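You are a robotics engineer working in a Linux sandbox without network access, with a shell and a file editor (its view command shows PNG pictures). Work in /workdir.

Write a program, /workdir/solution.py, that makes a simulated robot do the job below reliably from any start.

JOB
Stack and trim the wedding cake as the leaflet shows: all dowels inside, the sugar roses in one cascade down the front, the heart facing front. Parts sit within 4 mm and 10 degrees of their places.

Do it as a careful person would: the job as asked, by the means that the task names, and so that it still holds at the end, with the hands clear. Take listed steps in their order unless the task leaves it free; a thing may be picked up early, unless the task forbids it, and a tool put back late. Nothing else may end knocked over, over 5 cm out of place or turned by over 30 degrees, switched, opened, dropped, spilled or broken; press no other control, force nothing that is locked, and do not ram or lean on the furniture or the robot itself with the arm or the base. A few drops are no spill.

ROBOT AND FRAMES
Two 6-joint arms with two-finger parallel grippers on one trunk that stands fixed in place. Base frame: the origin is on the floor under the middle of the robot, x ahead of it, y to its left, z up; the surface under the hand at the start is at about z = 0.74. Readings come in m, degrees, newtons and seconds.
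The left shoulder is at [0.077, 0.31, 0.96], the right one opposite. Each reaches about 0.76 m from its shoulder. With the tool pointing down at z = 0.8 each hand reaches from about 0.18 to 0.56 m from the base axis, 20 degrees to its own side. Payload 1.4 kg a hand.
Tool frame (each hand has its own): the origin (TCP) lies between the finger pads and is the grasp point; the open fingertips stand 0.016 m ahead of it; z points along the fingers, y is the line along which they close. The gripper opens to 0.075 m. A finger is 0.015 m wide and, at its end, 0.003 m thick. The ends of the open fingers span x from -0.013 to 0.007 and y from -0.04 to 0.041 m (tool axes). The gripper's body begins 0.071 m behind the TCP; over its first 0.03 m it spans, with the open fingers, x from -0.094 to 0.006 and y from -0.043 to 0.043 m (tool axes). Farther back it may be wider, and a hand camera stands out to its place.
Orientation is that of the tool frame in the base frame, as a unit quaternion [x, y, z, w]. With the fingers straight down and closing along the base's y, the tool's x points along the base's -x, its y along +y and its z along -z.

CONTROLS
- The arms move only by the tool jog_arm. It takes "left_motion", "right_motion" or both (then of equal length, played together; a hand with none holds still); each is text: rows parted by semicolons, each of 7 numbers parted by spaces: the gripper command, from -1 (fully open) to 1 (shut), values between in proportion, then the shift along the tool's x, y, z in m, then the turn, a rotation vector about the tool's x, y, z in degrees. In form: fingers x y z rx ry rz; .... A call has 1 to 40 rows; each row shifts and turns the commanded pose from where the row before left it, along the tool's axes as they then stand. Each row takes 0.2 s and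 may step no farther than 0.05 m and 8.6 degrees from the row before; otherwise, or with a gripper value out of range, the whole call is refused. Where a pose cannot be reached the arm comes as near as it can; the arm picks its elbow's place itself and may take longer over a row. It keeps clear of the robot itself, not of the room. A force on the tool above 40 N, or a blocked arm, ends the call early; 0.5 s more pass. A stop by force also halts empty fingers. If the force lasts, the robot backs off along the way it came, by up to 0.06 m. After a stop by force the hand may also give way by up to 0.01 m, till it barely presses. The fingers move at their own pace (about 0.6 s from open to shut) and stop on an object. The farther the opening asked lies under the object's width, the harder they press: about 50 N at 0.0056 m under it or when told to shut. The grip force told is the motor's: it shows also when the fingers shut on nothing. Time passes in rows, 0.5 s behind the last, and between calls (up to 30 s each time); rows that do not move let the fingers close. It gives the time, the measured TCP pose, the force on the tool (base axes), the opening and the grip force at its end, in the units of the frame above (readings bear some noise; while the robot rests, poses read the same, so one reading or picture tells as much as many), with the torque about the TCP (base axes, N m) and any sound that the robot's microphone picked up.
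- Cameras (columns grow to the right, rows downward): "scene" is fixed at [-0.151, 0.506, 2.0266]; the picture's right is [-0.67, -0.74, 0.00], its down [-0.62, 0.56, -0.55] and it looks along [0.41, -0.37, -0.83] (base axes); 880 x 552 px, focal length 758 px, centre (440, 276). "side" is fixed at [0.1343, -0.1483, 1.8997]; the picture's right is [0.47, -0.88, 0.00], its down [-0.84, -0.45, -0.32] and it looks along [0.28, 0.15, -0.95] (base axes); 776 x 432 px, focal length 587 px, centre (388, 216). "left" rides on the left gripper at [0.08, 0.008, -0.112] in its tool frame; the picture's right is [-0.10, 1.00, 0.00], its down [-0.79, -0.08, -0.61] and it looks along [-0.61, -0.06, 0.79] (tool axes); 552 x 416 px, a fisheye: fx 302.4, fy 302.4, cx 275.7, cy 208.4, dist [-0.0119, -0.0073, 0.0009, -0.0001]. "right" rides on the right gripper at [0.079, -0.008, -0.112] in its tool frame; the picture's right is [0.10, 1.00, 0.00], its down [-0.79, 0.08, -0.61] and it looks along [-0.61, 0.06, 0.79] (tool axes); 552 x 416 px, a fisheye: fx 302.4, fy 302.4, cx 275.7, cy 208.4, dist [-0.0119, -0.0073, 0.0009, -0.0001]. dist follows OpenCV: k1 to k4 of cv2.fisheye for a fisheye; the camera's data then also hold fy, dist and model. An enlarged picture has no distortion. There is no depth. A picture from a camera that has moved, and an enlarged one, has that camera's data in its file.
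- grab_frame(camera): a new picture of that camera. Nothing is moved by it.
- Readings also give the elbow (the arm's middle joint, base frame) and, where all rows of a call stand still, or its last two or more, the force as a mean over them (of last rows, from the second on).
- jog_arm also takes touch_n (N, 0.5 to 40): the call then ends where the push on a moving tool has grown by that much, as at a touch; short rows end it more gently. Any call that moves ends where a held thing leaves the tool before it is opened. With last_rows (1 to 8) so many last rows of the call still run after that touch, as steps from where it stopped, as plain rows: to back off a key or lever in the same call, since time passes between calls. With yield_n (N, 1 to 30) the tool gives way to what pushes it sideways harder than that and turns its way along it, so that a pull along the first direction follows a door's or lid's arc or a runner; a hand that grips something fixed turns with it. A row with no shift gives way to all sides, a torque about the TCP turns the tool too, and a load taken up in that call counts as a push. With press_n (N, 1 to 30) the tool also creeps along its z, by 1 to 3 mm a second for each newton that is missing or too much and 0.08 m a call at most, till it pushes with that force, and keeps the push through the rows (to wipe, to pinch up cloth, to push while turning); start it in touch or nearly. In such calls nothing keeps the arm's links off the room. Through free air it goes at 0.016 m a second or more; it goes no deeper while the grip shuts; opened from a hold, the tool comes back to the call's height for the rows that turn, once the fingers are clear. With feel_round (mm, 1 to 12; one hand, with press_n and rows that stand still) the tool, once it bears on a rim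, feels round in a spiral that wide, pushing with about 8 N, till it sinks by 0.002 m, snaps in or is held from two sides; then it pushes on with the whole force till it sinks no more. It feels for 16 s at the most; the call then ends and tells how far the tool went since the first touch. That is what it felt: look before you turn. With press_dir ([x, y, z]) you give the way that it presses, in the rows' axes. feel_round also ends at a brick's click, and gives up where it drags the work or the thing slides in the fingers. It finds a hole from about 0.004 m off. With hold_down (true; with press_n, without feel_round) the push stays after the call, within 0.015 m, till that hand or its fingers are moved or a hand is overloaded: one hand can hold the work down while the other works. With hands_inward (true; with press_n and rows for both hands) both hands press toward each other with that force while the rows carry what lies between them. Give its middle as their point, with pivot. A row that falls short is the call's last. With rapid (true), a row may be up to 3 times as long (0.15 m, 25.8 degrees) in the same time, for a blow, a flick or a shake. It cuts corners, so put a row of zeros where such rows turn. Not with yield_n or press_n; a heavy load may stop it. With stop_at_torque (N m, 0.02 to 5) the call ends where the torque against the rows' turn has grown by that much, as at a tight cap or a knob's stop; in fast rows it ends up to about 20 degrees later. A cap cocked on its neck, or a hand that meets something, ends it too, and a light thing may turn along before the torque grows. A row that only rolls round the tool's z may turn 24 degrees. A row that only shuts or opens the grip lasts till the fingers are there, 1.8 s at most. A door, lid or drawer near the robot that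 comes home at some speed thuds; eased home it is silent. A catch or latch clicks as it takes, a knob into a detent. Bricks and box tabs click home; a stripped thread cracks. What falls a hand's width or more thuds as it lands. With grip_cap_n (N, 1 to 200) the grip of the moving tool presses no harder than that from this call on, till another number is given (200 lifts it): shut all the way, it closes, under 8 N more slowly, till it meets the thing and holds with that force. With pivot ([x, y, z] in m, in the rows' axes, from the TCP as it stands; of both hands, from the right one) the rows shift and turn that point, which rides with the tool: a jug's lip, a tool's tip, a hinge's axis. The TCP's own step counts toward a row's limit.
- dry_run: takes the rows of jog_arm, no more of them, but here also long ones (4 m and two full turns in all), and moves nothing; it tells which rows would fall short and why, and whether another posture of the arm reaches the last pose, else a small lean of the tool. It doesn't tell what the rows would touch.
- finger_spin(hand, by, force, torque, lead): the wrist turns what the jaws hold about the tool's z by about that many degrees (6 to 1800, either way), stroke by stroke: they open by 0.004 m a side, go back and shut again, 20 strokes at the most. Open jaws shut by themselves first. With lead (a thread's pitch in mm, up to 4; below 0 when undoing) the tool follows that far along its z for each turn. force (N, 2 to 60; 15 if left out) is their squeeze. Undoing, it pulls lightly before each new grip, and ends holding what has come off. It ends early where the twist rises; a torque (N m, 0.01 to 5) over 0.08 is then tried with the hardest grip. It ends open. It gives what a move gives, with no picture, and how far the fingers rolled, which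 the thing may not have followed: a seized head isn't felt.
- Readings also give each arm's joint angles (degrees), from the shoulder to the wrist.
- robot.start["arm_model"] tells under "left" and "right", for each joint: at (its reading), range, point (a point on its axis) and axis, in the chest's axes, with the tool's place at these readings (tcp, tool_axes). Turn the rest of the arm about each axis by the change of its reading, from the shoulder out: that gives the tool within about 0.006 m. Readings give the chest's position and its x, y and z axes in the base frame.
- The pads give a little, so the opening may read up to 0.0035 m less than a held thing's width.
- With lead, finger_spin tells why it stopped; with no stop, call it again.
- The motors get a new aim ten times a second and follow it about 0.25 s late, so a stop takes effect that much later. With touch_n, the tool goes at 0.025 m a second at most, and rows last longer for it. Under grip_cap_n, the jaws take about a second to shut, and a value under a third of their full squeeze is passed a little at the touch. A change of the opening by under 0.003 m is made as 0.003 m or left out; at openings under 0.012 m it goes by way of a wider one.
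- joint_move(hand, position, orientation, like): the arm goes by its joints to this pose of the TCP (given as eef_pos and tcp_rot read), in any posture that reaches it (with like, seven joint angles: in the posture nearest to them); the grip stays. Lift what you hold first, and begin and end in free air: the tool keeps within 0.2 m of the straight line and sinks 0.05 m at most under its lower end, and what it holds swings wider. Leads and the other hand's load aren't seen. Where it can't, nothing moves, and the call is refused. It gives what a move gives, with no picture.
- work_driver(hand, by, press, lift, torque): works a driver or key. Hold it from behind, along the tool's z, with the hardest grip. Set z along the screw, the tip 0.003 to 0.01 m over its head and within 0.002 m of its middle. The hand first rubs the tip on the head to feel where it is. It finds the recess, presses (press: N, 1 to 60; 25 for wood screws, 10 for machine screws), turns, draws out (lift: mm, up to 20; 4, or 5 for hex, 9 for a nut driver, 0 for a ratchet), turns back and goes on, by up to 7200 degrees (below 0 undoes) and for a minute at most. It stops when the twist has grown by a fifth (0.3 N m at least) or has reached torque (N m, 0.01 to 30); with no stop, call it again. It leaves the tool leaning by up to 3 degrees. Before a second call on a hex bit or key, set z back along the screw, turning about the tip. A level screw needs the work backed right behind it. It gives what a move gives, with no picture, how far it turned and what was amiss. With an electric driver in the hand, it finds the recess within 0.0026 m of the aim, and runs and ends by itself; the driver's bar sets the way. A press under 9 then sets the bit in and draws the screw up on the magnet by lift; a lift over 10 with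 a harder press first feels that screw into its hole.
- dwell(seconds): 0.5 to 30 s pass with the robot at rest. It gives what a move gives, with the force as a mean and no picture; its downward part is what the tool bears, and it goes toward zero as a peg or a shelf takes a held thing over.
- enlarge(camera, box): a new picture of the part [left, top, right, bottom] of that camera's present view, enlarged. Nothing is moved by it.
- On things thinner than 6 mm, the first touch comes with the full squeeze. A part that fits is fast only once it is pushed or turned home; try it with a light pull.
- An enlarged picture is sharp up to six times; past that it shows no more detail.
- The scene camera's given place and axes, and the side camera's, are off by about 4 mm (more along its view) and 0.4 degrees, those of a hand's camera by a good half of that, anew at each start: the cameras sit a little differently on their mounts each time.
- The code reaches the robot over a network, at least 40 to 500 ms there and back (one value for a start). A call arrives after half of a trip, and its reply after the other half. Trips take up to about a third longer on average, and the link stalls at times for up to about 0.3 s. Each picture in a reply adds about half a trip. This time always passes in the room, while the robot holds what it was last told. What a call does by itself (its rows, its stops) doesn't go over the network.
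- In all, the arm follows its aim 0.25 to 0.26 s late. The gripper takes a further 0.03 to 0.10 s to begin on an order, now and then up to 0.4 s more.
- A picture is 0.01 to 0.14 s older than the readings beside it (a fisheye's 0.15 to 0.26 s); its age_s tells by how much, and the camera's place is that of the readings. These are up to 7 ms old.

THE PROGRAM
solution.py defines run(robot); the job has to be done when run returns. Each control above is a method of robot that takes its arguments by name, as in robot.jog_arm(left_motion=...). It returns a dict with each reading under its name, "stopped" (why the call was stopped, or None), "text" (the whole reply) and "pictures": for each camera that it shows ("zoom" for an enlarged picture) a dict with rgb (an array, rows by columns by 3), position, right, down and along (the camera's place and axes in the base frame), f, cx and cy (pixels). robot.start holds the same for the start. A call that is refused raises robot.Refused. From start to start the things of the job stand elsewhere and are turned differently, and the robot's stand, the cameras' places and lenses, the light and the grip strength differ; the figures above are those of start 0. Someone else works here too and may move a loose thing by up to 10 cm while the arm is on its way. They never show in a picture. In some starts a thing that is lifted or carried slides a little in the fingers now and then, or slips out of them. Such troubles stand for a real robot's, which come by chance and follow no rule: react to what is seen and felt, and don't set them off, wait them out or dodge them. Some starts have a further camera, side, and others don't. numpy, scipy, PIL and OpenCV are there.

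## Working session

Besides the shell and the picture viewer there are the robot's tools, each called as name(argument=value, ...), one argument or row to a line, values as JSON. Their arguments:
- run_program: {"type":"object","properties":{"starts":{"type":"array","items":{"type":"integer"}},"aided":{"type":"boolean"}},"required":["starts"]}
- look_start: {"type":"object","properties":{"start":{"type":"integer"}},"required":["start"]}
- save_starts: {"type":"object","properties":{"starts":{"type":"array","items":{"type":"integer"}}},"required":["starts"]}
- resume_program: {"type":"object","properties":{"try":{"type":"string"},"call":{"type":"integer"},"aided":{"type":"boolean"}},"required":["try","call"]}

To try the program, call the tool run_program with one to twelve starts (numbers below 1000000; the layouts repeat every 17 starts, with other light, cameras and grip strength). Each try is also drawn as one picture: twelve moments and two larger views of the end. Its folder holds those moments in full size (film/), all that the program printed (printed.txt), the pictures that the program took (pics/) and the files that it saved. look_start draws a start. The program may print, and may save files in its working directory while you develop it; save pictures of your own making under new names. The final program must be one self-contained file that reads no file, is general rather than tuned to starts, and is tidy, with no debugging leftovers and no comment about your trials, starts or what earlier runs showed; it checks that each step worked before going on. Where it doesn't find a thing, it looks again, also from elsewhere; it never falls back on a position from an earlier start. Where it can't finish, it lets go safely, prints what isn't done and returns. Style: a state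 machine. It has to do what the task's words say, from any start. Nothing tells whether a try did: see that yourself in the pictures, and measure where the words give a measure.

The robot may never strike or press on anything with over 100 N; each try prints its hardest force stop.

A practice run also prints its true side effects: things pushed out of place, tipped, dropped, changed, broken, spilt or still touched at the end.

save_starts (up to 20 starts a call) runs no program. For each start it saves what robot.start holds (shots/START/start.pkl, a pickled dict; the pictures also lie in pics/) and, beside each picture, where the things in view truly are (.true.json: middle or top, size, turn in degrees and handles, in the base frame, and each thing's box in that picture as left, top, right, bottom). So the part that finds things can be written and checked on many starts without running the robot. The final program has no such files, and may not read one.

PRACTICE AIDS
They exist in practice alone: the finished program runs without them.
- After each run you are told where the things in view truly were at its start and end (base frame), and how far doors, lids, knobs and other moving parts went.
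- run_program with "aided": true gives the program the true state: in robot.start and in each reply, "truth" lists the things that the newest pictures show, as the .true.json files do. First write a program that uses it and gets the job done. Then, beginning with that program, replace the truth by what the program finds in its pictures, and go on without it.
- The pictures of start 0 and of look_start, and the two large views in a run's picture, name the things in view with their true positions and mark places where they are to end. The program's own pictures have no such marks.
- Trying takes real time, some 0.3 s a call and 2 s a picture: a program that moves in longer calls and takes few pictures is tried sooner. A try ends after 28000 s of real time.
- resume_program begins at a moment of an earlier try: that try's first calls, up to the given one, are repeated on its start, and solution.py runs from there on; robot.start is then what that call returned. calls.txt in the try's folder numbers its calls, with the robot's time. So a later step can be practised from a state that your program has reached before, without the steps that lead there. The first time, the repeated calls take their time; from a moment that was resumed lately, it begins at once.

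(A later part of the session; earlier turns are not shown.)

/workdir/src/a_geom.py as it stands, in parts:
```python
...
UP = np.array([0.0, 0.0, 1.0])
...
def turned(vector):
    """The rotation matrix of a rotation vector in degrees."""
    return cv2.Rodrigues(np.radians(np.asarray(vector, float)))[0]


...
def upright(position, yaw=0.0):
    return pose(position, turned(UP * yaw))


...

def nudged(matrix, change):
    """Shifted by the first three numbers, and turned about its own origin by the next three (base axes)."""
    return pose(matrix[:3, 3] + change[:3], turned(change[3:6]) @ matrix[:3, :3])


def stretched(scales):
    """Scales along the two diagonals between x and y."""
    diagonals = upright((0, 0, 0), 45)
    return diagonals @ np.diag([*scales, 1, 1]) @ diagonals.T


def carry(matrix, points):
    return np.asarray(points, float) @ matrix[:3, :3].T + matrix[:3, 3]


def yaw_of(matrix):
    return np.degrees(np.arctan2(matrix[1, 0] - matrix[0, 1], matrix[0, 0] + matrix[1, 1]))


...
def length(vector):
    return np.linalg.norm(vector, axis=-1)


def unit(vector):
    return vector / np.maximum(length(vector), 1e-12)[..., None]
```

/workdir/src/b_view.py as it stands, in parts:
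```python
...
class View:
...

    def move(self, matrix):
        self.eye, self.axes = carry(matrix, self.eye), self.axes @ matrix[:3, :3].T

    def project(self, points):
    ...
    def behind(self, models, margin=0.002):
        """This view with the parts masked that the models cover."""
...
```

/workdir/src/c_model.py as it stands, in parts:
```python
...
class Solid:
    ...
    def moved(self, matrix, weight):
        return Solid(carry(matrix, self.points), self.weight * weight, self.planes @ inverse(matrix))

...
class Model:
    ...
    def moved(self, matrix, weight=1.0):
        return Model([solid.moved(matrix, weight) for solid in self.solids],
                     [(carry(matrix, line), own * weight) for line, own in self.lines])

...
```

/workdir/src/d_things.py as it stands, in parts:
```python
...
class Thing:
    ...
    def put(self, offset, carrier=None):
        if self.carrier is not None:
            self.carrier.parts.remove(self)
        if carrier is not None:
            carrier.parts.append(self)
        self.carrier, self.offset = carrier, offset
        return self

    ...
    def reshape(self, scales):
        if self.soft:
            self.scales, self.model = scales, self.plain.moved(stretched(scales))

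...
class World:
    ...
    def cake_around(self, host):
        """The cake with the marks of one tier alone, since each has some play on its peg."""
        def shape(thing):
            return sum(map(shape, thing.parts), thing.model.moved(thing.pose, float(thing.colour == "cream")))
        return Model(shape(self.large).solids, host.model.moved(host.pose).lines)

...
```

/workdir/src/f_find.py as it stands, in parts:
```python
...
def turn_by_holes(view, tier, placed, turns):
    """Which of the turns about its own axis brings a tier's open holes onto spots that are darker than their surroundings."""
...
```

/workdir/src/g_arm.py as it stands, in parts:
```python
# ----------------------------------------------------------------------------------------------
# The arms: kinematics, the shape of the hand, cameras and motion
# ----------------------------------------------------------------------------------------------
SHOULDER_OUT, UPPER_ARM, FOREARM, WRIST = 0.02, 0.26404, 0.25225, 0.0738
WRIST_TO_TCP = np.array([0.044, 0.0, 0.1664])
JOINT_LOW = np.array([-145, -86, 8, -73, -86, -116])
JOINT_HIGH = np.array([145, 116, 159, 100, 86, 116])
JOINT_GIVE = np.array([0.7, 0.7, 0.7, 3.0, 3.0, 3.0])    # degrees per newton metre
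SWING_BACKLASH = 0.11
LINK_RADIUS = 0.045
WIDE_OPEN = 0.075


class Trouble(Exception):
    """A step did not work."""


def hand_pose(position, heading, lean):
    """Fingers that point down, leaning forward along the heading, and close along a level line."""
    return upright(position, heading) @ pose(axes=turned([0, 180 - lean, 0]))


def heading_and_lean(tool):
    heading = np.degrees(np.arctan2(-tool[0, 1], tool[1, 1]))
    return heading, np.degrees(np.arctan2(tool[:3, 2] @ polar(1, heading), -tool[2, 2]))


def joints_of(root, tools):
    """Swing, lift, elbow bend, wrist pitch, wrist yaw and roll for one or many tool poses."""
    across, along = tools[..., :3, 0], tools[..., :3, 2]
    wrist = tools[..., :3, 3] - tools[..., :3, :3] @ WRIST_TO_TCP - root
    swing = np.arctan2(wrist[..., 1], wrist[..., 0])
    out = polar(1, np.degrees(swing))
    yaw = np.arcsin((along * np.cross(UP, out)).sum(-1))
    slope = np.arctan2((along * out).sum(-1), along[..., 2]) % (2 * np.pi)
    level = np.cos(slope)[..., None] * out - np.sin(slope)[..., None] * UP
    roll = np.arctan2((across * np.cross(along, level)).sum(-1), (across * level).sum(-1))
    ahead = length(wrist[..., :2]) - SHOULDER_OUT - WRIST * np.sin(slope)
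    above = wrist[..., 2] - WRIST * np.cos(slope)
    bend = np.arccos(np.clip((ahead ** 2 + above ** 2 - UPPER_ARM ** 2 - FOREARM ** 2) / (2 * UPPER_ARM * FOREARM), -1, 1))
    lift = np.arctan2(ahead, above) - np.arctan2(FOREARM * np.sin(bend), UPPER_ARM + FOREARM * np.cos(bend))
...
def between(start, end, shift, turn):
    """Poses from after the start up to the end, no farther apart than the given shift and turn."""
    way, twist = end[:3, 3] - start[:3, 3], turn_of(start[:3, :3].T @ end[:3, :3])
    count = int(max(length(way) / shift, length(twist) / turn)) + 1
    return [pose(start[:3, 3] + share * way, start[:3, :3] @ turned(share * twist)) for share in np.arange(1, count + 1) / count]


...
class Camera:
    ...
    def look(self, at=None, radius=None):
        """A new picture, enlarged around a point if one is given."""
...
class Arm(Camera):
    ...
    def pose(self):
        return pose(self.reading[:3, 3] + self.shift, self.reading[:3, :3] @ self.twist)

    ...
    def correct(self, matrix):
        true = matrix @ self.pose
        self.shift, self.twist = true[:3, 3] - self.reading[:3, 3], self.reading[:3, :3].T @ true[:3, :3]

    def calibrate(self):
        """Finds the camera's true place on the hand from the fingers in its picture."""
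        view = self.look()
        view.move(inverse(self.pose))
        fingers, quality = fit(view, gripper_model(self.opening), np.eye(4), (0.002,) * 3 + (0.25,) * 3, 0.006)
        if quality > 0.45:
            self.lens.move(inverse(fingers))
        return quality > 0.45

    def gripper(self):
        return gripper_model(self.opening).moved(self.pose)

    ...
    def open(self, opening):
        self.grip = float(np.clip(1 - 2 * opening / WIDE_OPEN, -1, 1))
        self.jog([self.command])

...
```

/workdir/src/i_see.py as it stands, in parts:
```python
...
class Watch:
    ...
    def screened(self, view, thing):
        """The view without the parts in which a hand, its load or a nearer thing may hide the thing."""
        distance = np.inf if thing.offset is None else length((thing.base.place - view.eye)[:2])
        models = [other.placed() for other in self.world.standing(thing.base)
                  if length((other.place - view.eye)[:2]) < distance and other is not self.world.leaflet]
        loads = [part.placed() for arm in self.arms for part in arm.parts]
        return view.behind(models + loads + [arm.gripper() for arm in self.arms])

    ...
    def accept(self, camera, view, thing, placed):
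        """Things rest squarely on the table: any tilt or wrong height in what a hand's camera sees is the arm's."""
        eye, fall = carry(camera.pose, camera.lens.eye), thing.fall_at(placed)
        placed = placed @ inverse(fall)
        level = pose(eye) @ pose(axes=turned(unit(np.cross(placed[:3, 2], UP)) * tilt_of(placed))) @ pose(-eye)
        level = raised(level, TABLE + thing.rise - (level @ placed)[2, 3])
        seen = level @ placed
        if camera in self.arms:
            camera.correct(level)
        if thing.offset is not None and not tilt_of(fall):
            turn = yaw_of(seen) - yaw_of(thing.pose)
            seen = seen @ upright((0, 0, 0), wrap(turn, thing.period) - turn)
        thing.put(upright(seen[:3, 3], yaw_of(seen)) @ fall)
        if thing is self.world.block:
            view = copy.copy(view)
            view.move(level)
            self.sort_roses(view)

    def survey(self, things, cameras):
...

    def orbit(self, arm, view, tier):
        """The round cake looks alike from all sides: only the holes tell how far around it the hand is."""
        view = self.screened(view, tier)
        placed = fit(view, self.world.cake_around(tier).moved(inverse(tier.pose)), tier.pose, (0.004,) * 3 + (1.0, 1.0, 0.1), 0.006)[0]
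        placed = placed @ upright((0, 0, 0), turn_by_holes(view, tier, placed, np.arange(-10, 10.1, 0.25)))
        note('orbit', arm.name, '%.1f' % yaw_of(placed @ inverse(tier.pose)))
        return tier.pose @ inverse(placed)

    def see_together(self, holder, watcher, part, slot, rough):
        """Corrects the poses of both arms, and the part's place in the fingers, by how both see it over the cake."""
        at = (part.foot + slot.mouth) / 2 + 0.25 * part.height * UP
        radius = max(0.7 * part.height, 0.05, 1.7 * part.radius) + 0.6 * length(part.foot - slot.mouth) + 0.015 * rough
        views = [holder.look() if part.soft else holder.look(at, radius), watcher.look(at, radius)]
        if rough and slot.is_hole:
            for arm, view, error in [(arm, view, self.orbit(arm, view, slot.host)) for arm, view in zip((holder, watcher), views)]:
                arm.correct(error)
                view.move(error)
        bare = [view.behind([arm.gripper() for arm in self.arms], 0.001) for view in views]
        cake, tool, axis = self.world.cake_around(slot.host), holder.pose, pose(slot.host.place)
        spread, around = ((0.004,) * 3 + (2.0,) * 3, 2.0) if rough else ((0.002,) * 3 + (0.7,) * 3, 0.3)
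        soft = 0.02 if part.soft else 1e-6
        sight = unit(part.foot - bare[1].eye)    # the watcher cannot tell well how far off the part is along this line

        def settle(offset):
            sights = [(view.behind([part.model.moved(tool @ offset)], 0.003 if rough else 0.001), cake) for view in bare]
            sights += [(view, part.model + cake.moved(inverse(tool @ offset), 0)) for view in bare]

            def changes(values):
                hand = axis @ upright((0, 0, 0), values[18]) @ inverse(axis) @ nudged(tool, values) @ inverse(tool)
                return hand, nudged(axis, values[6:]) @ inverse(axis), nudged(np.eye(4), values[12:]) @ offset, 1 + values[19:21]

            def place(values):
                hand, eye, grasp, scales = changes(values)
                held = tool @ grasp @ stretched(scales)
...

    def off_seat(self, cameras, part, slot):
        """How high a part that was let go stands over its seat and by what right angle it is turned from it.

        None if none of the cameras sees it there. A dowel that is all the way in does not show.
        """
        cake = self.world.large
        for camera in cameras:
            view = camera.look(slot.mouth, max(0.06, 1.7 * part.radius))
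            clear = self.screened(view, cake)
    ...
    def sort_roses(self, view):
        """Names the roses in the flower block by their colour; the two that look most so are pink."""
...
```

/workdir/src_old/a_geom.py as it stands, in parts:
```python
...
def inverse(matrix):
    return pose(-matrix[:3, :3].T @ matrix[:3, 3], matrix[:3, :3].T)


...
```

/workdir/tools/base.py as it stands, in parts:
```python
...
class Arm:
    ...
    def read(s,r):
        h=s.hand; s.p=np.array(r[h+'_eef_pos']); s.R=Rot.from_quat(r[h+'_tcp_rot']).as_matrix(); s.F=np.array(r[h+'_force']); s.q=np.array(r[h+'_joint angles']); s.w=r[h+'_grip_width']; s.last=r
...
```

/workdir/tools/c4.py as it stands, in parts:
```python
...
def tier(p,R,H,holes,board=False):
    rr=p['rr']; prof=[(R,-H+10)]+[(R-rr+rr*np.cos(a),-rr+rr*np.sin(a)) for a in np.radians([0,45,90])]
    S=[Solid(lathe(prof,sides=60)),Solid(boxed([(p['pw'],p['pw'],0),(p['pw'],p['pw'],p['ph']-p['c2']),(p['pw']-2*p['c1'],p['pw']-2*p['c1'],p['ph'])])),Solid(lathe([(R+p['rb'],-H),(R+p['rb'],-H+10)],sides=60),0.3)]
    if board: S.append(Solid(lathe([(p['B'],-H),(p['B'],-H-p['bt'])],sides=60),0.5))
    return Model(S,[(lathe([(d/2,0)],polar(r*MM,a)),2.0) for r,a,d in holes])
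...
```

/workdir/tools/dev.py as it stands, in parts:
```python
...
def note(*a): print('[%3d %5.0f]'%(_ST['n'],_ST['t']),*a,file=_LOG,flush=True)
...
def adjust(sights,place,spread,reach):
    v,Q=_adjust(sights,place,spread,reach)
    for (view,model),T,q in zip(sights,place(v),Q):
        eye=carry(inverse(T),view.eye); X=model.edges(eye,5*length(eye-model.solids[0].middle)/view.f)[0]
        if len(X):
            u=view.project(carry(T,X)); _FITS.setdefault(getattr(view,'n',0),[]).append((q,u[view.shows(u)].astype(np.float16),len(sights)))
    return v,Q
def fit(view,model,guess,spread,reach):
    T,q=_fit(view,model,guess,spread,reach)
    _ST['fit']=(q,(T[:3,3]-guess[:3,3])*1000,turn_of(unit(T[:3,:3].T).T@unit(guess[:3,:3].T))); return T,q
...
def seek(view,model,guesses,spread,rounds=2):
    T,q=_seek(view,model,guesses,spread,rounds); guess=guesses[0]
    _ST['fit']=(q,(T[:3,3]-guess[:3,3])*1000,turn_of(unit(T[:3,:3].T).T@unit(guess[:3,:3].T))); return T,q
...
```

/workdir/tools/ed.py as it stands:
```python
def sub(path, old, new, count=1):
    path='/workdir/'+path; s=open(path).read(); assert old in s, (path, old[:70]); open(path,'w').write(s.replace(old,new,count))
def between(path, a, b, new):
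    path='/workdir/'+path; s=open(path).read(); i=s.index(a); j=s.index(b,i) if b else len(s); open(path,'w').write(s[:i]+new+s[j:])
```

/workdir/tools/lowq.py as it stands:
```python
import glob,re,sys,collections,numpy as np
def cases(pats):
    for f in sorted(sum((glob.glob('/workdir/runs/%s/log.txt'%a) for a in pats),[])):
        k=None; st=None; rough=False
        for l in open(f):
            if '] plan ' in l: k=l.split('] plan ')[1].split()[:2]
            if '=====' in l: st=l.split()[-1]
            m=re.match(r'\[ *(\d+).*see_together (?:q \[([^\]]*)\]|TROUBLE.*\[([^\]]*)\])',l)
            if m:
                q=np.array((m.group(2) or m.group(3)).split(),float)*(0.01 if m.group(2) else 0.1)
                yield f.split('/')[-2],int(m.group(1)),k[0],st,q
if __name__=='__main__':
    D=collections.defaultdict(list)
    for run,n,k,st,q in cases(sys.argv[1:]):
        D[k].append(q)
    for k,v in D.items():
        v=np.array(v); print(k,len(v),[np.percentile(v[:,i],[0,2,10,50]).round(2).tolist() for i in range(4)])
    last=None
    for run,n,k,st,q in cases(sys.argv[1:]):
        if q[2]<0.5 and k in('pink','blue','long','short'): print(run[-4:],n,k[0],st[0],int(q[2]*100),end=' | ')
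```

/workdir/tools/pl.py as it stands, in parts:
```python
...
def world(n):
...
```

```bash
cd /workdir && python -c "import pyflakes" ; python -c "import pycodestyle"; python -c "import black"; grep -v 'note(' src/*.py | awk -F: '{l=$0; sub(/^[^:]*:/,"",l); if (length(l)>120) n[$1]++} END{for(k in n) print k,n[k]}'; grep -n 'note(' src/*.py | cut -c1-110; grep -n "\.move(" src/[b-i]*.py | cut -c1-150; cat tools/bt.py
```

```text
src/d_things.py 8
src/j_work.py 7
src/f_find.py 6
src/i_see.py 13
src/g_arm.py 10
src/e_fit.py 4
src/h_plan.py 17
src/h_plan.py:121:    note('post', np.sort(cost)[:4], np.array(heading_and_lean(tools[cost.argmin()])))
src/i_see.py:105:        note('orbit', arm.name, '%.1f' % yaw_of(placed @ inverse(tier.pose)))
src/i_see.py:149:                note('SEEK', index, qualities * 10, trial[0] * 10)
src/i_see.py:152:        _ST['both'] = qualities, found  # note(
src/i_see.py:180:            note('heights', np.array([t[1] for t in trials[:9]]) * 10, 'best %.2f at %.1f yaw
src/i_see.py:187:        note('UNSEEN')
src/i_see.py:195:        note('dents', tier.scales * 100, tier.scales * (1 + values[6:]) * 100, 'q %.2f' % qua
src/j_work.py:118:        note('miss', miss * 1000, 'tilt %.1f yaw %.1f' % (tilt_of(part.pose), wrap(yaw_of(pa
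src/j_work.py:177:        note('plan', self.slot.kind, self.slot is slot, self.arm.name, '%.1f' % plan.cost, n
src/j_work.py:201:            note('grasp miss', miss * 1000)
src/g_arm.py:124:        view.move(self.pose)
src/g_arm.py:146:        self.lens.move(inverse(self.reading))
src/g_arm.py:170:        view.move(inverse(self.pose))
src/g_arm.py:173:            self.lens.move(inverse(fingers))
src/i_see.py:47:            view.move(level)
src/i_see.py:58:                    view.move(camera.pose @ inverse(before))
src/i_see.py:116:                view.move(error)
src/i_see.py:145:                view.move(inverse(tool))
src/i_see.py:171:            view.move(cake.pose @ inverse(placed))
"""replay see_together on logged cases"""
import sys; sys.path.insert(0,'/workdir/tools')
from lowq import cases
exec(open('/workdir/tools/rp.py').read())
lim=float(sys.argv[1]); step=int(sys.argv[2]); k=0
for run,n,kind,st,q in cases(sys.argv[3:]):
    if q[2]>=lim or not os.path.exists('/workdir/runs/%s/ck/%d.pkl'%(run,n-2)): continue
    k+=1
    if k%step: continue
    job=at(run,n-1); old=job.part.offset; t=_time.process_time()
    try: m=job.miss(rough=st=='carry')
    except Trouble: m=np.zeros(3)
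    print(run[-4:],n,kind[:2],st[0],(q*100).astype(int),(_ST['both'][0]*100).astype(int),'miss',m*1000,'tilt %.1f'%tilt_of(job.part.pose),'%.1fs'%(_time.process_time()-t),flush=True)Traceback (most recent call last):
  File "<string>", line 1, in <module>
    import pyflakes
ModuleNotFoundError: No module named 'pyflakes'
Traceback (most recent call last):
  File "<string>", line 1, in <module>
    import pycodestyle
ModuleNotFoundError: No module named 'pycodestyle'
Traceback (most recent call last):
  File "<string>", line 1, in <module>
    import black
ModuleNotFoundError: No module named 'black'
```

```bash
cd /workdir && cp -r src src_old/v29 && python - <<'E'
import sys; sys.path.insert(0,'tools')
from ed import *
# ---- views
sub('src/b_view.py','''    def move(self, matrix):
        self.eye, self.axes = carry(matrix, self.eye), self.axes @ matrix[:3, :3].T
''','''    def moved(self, matrix):
        """The same picture, with the camera's pose changed by the matrix."""
        view = copy.copy(self)
        view.eye, view.axes = carry(matrix, self.eye), self.axes @ matrix[:3, :3].T
        return view
''')
sub('src/g_arm.py','''        view.move(self.pose)
        return view
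''','''        return view.moved(self.pose)
''')
sub('src/g_arm.py','self.lens.move(inverse(self.reading))','self.lens = self.lens.moved(inverse(self.reading))')
sub('src/g_arm.py','''        view = self.look()
        view.move(inverse(self.pose))
''','''        view = self.look().moved(inverse(self.pose))
''')
sub('src/g_arm.py','''            self.lens.move(inverse(fingers))
        return quality > 0.45
''','''            self.lens = self.lens.moved(inverse(fingers))
''')
sub('src/i_see.py','''            view = copy.copy(view)
            view.move(level)
            self.sort_roses(view)
''','''            self.sort_roses(view.moved(level))
''')
sub('src/i_see.py','view.move(camera.pose @ inverse(before))','view = view.moved(camera.pose @ inverse(before))')
between('src/i_see.py','    def orbit(','    def off_seat(','''    def orbit(self, arm, view, tier):
        """Corrects the arm, and its view, by the holes: they alone tell how far around the round cake the hand is."""
        clear, cake = self.screened(view, tier), self.world.cake_around(tier).moved(inverse(tier.pose))
        placed = fit(clear, cake, tier.pose, (0.004,) * 3 + (1.0, 1.0, 0.1), 0.006)[0]
        placed = spun(placed, turn_by_holes(clear, tier, placed, np.arange(-10, 10.1, 0.25)))
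        note('orbit', arm.name, '%.1f' % yaw_of(placed @ inverse(tier.pose)))
        arm.correct(tier.pose @ inverse(placed))
        return view.moved(tier.pose @ inverse(placed))

    def see_together(self, holder, watcher, part, slot, rough):
        """Corrects the poses of both arms, and the part's place in the fingers, by how both see it over the cake."""
        at = (part.foot + slot.mouth) / 2 + 0.25 * part.height * UP
        radius = max(0.7 * part.height, 0.05, 1.7 * part.radius) + 0.6 * length(part.foot - slot.mouth) + 0.015 * rough
        views = [holder.look() if part.soft else holder.look(at, radius), watcher.look(at, radius)]
        if rough and slot.is_hole:
            views = [self.orbit(arm, view, slot.host) for arm, view in zip((holder, watcher), views)]
        views = [view.behind([arm.gripper() for arm in self.arms], 0.001) for view in views]
        pair = ViewPair(views, holder.pose, part, self.world.cake_around(slot.host), slot.host.place, rough)
        match = pair.match(part.offset)
        if match.qualities[3] < 0.7:    # the watcher sees best whether the part has slid or swung between the pads
            swings = np.outer([0, -6, 6, -12, 12, -20, 20, -30, 30], [0, 1, 0])
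            match = pair.rematch(match, views[1], part.offset, swings, (0.008, 0.0005, 0.008, 1, 5, 1))
        if match.qualities[2] < 0.7:    # the holder sees best whether it leans toward a finger
            leans = np.outer([0, -6, 6, -12, 12], [0, 0, 1])
            match = pair.rematch(match, views[0], match.offset, leans, (0.0005, 0.002, 0.0005, 4, 1, 4))
        _ST['both'] = match.qualities, match[1:]  # note(
        if np.any(match.qualities < ([0.35, 0.35, 0.1, 0.1] if rough else [0.35, 0.35, 0.3, 0.6 * part.sure])):
            raise Trouble(f"the {part.name} is not seen over the cake")
        holder.correct(match.holder)
        watcher.correct(match.watcher)
        part.put(match.offset, holder).reshape(part.scales * match.scales)

''')
sub('src/i_see.py','''            view.move(cake.pose @ inverse(placed))
            view, trials = view.behind([arm.gripper() for arm in self.arms]), []
''','''            view, trials = view.moved(cake.pose @ inverse(placed)).behind([arm.gripper() for arm in self.arms]), []
''')
sub('src/a_geom.py','''def nudged(''','''def spun(matrix, angle):
    """Turned about its own z axis."""
    return matrix @ upright((0, 0, 0), angle)


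def nudged(''')
s=open('src/f_find.py').read().rstrip('\n')+'''


# ----------------------------------------------------------------------------------------------
# Measuring a held part against the cake, in the pictures of both hands at once
# ----------------------------------------------------------------------------------------------
# How well the cake (twice) and the part (twice) are confirmed by the holder's and the watcher's picture; the
# corrections of the two arms; the part's offset in the fingers; and how much narrower it is than was thought.
Match = namedtuple("Match", "qualities holder watcher offset scales")


class ViewPair:
    """The views of the hand that holds a part and of the one that watches. Rough: the arms may still be far off."""

    def __init__(self, views, tool, part, cake, middle, rough):
        self.views, self.tool, self.part, self.cake, self.axis, self.rough = views, tool, part, cake, pose(middle), rough

    def match(self, offset):
        """Fits the cake and the part to both pictures, beginning at this offset of the part."""
        tool, axis, part = self.tool, self.axis, self.part
        screen = [part.model.moved(tool @ offset)]
        sights = [(view.behind(screen, 0.003 if self.rough else 0.001), self.cake) for view in self.views]
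        sights += [(view, part.model + self.cake.moved(inverse(tool @ offset), 0)) for view in self.views]
        sight_line = unit(part.foot - self.views[1].eye)
        shift, turn, around = (0.004, 2.0, 2.0) if self.rough else (0.002, 0.7, 0.3)
        spread = [shift, shift, shift, turn, turn, turn,            # the holder's pose
                  0.002, 0.002, 0.002, 0.3, 0.3, around,            # the watcher's pose
                  0.0015, 0.0005, 0.0015, 1, 3, 1,                  # the part's offset in the fingers
                  around,                                           # the holder's place around the cake
                  *[0.02 if part.soft else 1e-6] * 2,               # the part's width
                  0.004]                                            # how far off the watcher takes the part to be

        def changes(values):
            holder = spun(axis, values[18]) @ inverse(axis) @ nudged(tool, values) @ inverse(tool)
            watcher = nudged(axis, values[6:]) @ inverse(axis)
            return holder, watcher, nudged(np.eye(4), values[12:]) @ offset, 1 + values[19:21]

        def place(values):
            holder, watcher, grasp, scales = changes(values)
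            held = tool @ grasp @ stretched(scales)
            watched = inverse(watcher) @ pose(values[21] * sight_line) @ holder @ held
            return [inverse(holder), inverse(watcher), held, watched]

        reach = np.array([0.008, 0.003, 0.005, 0.008] if self.rough else [0.004, 0.003, 0.004, 0.004])
        values, qualities = adjust(sights, place, spread, reach)
        return Match(qualities, *changes(values))

    def rematch(self, match, view, offset, turns, play):
        """Seeks the part anew in one view, with these turns and this play in the fingers; keeps the better match."""
        guesses = [pose(axes=turned(turn)) for turn in turns]
        change = seek(view.moved(inverse(self.tool)), self.part.model.moved(offset), guesses, play)[0]
        trial = self.match(change @ offset)
        note('SEEK', match.qualities * 10, trial.qualities * 10)
        return trial if trial.qualities.sum() > match.qualities.sum() + 0.15 else match


'''
open('src/f_find.py','w').write(s)
E
grep -n "upright((0, 0, 0)" src/*.py | cut -c1-190; echo; grep -n -v 'note(' src/*.py | awk -F: '{l=$0; sub(/^[^:]*:[0-9]*:/,"",l); if (length(l)>120) print $1":"$2":"l}' | sed 's/src\///'
```

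```text
src/a_geom.py:46:    return matrix @ upright((0, 0, 0), angle)
src/a_geom.py:56:    diagonals = upright((0, 0, 0), 45)
src/d_things.py:60:        return [upright((0, 0, 0), yaw) @ fall for yaw in range(0, 360 if tilt_of(fall) else self.period, 15)]
src/f_find.py:19:        corners = carry(upright((0, 0, 0), yaw), rim)[:, 1::-1] / cell + half
src/f_find.py:43:    pixels = view.project(np.array([carry(placed @ upright((0, 0, 0), turn) @ stretched(tier.scales), rings) for turn in turns]))
src/f_find.py:58:    return best_of(*(fit(view, thing.whole(), placed @ upright((0, 0, 0), turn), spread, 0.004) for turn in turns))
src/f_find.py:70:        return seek(view, model, [guess, guess @ upright((0, 0, 0), 180)], spread)
src/h_plan.py:53:    grasps = np.array([upright((0, 0, 0), spin) @ inverse(part.offset) for spin in spins])
src/i_see.py:43:            seen = seen @ upright((0, 0, 0), wrap(turn, thing.period) - turn)
src/j_work.py:104:        return raised(self.slot.pose @ upright((0, 0, 0), self.spin), height) @ inverse(self.part.offset)

d_things.py:113:    tier.model += Model([Solid(lathe([(118, -80), (118, -81)], sides=48), 0.5), Solid(lathe([(90, -81), (90, -110)]), 0)])
d_things.py:150:    bends = MM * np.array([(0, 0, 31.6), (0, 24.3, 55), (0, 27.6, 66), (0, 21.8, 74.4), (0, 13, 77.8), (0, 4, 73.9), (0, 0, 66.3)])
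d_things.py:153:    heart = Thing("heart", Model([Solid(foot), *wire], [(foot[4:], 0.5)]), 0, "gold", (foot[:4] + 0.004 * UP, foot[4:] - 0.004 * UP), 180)
d_things.py:155:    heart.falls = [pose(height * MM * UP, turned(turn)) @ pose(-15 * MM * UP) for turn, height in (((0, 100, 0), 13.4), ((74, 0, 0), 14.8))]
d_things.py:165:    sheet = MM * np.array([(x + thick, y, z) for x, z in ((0, 0), (152, 261)) for y in (-212.5, 212.5) for thick in (0, 2)])
d_things.py:166:    return Thing("leaflet", Model([Solid(sheet), Solid(np.vstack([sheet * [1, 0.97, 0.97] + [0.003, 0, 0], sheet * [1.2, 0.97, 0]]), 0)]))
d_things.py:218:                                 [(*at, rose) for at, rose in zip(((27, -60), (27, 0), (27, 60), (-27, -30), (-27, 30)), self.roses)])
d_things.py:257:        return [thing for thing in self.things if thing.carrier is None and thing.offset is not None and thing is not but]
e_fit.py:58:    for windows in [*np.geomspace(widest, 3, 1 + int(2.5 * np.log(widest.max() / 3))).round().astype(int), [3] * len(sights)]:
e_fit.py:66:            step = np.linalg.solve(rates.T @ (rates * trust[:, None]) + np.eye(len(step)), rates.T @ (trust * offset) - values / spread)
e_fit.py:90:    shifts = np.array(list(itertools.product(*(step * np.arange(-count, count + 1) for count in (np.array(limits) / step).round()))))
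e_fit.py:108:    starts = [(score, pose(shift) @ guess) for guess in guesses for score, shift in likely_shifts(view, model, guess, limits, step)]
f_find.py:8:    ground = np.stack(np.meshgrid(centre[0] + steps, centre[1] + steps, [TABLE + thing.rise], indexing="ij"), -1)[:, :, 0]
f_find.py:24:            total, area = (cv2.filter2D(layer, -1, zone.astype(float), borderType=cv2.BORDER_CONSTANT) for layer in (image, shown))
f_find.py:36:    """Which of the turns about its own axis brings a tier's open holes onto spots that are darker than their surroundings."""
f_find.py:37:    cover = Model([solid for part in tier.parts for solid in part.whole().moved(part.offset).solids if solid.middle[2] > 0])
f_find.py:43:    pixels = view.project(np.array([carry(placed @ upright((0, 0, 0), turn) @ stretched(tier.scales), rings) for turn in turns]))
f_find.py:76:    trials = [fit(view, leaflet.model, upright([cake[0] + back, cake[1] + aside, TABLE], yaw), (0.03, 0.03, 0.003, 0.3, 0.3, 10), 0.03)
f_find.py:93:        self.views, self.tool, self.part, self.cake, self.axis, self.rough = views, tool, part, cake, pose(middle), rough
g_arm.py:40:    bend = np.arccos(np.clip((ahead ** 2 + above ** 2 - UPPER_ARM ** 2 - FOREARM ** 2) / (2 * UPPER_ARM * FOREARM), -1, 1))
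g_arm.py:60:    levers = np.array([tool_of(root, joints + step)[2, 3] for step in np.degrees(1e-4) * np.eye(6)]) - tool_of(root, joints)[2, 3]
g_arm.py:68:    return [pose(start[:3, 3] + share * way, start[:3, :3] @ turned(share * twist)) for share in np.arange(1, count + 1) / count]
g_arm.py:84:                            ((16, 6, -6, 3), (5, 6, -16, 5), (-8, 6, -27, 7), (-22, 6, -40, 12), (-36, 6, -53, 18), (-48, 6, -68, 24), (-58, 6, -93, 27))
g_arm.py:87:    body += [(82, 0, -114, 28), (50, 0, -122, 15), (20, 0, -128, 15), (-44, 0, -120, 42), (-44, 0, -170, 48), (-44, 0, -220, 52)]
g_arm.py:92:    """For each tool pose, the middles of balls that stand for the motor that juts out of the wrist, and for the forearm."""
g_arm.py:151:        self.swing = swing if self.swing is None else np.clip(self.swing, swing - SWING_BACKLASH, swing + SWING_BACKLASH)
g_arm.py:192:        rows = [" ".join(f"{value:.6f}" for value in (self.grip, *change[:3, 3], *turn_of(change[:3, :3]))) for change in changes]
g_arm.py:201:        steps = [step for before, after in zip([self.command, *commands], commands) for step in between(before, after, 0.048, 8.3)]
g_arm.py:226:            commands += [joints + lead + sag(self.root, joints, self.load) for joints in ([after] if commands else [before, after])]
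h_plan.py:5:    """For each tool pose, the least distance of the hand's balls and of the arm's links from the obstacles and the table."""
h_plan.py:6:    hand, links = np.einsum("...ij,nj->...ni", tools[..., :3, :3], balls[:, :3]) + tools[..., None, :3, 3], link_balls(arm.root, tools)
h_plan.py:43:    tools = np.stack([raised(slot.pose @ grasps, height) for height in (slot.let_go, slot.depth, slot.depth + 0.01)], -3)
h_plan.py:58:    """The best grasp of this kind for this arm, and the turn about its own axis with which the part lands in the slot."""
h_plan.py:60:    grasps = np.array([[hand_pose(polar(-hold.short, heading, hold.height), heading, lean) for heading in headings] for lean in leans])
h_plan.py:82:    grid = grid[world.obstacles(part).clearance(grid, 0.2) > (part.height if tilt_of(fall) else max(part.radius, 0.015)) + 0.045]
h_plan.py:83:    for x, y, _ in [(part.pose @ inverse(fall))[:3, 3]] * (part.carrier is None and not tilt_of(fall)) + list(grid[np.argsort(length(grid - part.place))]):
h_plan.py:108:    """Poses, the best first, from which this arm's camera sees the slot from the side while the other hand works there."""
h_plan.py:113:    tools = np.array([hand_pose(eye, heading, lean) @ pose(-arm.lens.eye) for eye, heading, lean in zip(eyes, headings, leans)])
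h_plan.py:116:    cost = strain(arm, tools) + ((aside - 85) / 25) ** 2 + 8 * abs(distances - 0.3) + ((leans - 43) / 12) ** 2 + world.whim(len(tools))
h_plan.py:119:    cost += 8 * shade(obstacles, slot.mouth + 0.002 * UP, eyes) + 20 * ramp(gaps(arm, obstacles, tools, balls), 0.045, 0.01)
h_plan.py:133:    """A pose near the goal with the target in view, and with room for the error of an arm that has not yet seen where it is."""
h_plan.py:134:    shifts = np.array([polar(aside, heading, up) for aside in (0, 0.02, 0.04, 0.07) for heading in range(0, 360, 45) for up in (0, 0.02, 0.04)])
h_plan.py:137:    cost = np.minimum(strain(arm, tools), 20) / 2 + 10 * ramp(gaps(arm, obstacles, tools, arm.balls()), 0.026, 0) + 25 * length(shifts)
h_plan.py:144:    ways = [(polar(-np.cos(slope), heading, np.sin(slope)), lean) for lean in (0, 10, -10) for slope in np.radians([60, 90, 35, 10])]
h_plan.py:145:    tools = np.array([[pose(0.06 * share * way) @ arm.pose @ pose(axes=turned([0, -share * lean, 0])) for share in (1 / 3, 2 / 3, 1)]
h_plan.py:147:    cost = np.minimum(strain(arm, tools[:, -1]), 20) + 5 * ramp(gaps(arm, obstacles, tools, arm.balls()), 0.02, -0.005).sum(1)
i_see.py:27:            if quality > thing.sure and in_view > 0.45 and tilt_of(placed @ inverse(thing.fall_at(placed))) < 3 * camera.slack[1] + 1:
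i_see.py:59:        """The leaflet only has to be kept clear of; if no camera shows it, that goes for all the room close behind the cake."""
i_see.py:93:            placed, quality = best_of((placed, quality), seek(view, thing.whole(), [thing.pose], (0.006,) * 3 + (1.5,) * 3))
i_see.py:141:                placed = best_of((placed, quality), seek(clear, cake.whole(), [cake.pose], (0.008,) * 3 + (1.0,) * 3))[0]
i_see.py:163:        values, (quality,) = adjust([(view, tier.model)], lambda values: [nudged(placed, values) @ stretched(1 + values[6:])],
i_see.py:174:            rose.pinkness += np.mean((view.likeness("pink", spots) - view.likeness("blue", spots)) * view.shows(view.project(spots)))
j_work.py:5:LOOKOUTS = [(0.3, 0.2, 1.08, -15, 25), (0.27, 0.44, 1.06, 20, 18), (0.22, 0.3, 1.04, -35, 20), (0.4, 0.38, 1.05, -40, 28)]
j_work.py:187:        moved = length(part.place - expected[:3, 3]) > 0.025 or length(turn_of((inverse(expected) @ part.pose)[:3, :3])) > 12
j_work.py:211:        self.origin = Slot(part.name, None, part.pose) if part.carrier is None else next(free_spots(self.world, part))[0]
j_work.py:225:            self.move(arm, *[nudged(self.part.pose, [0, 0, 0, 0, 0, share * turn]) @ inverse(self.part.offset) for share in (1 / 3, 2 / 3)],
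j_work.py:288:        """Looks whether the part has come to rest on its seat. If it stands too high or the wrong way round, it is set anew."""
j_work.py:305:            raise Trouble(f"the {part.name} " + ("faces the wrong way" if turn else f"stands {height / MM:.0f} mm too high"))
j_work.py:313:        """Goes on with a part that is still held, now and then by way of a new grip; else clears the hand and looks around anew."""
```

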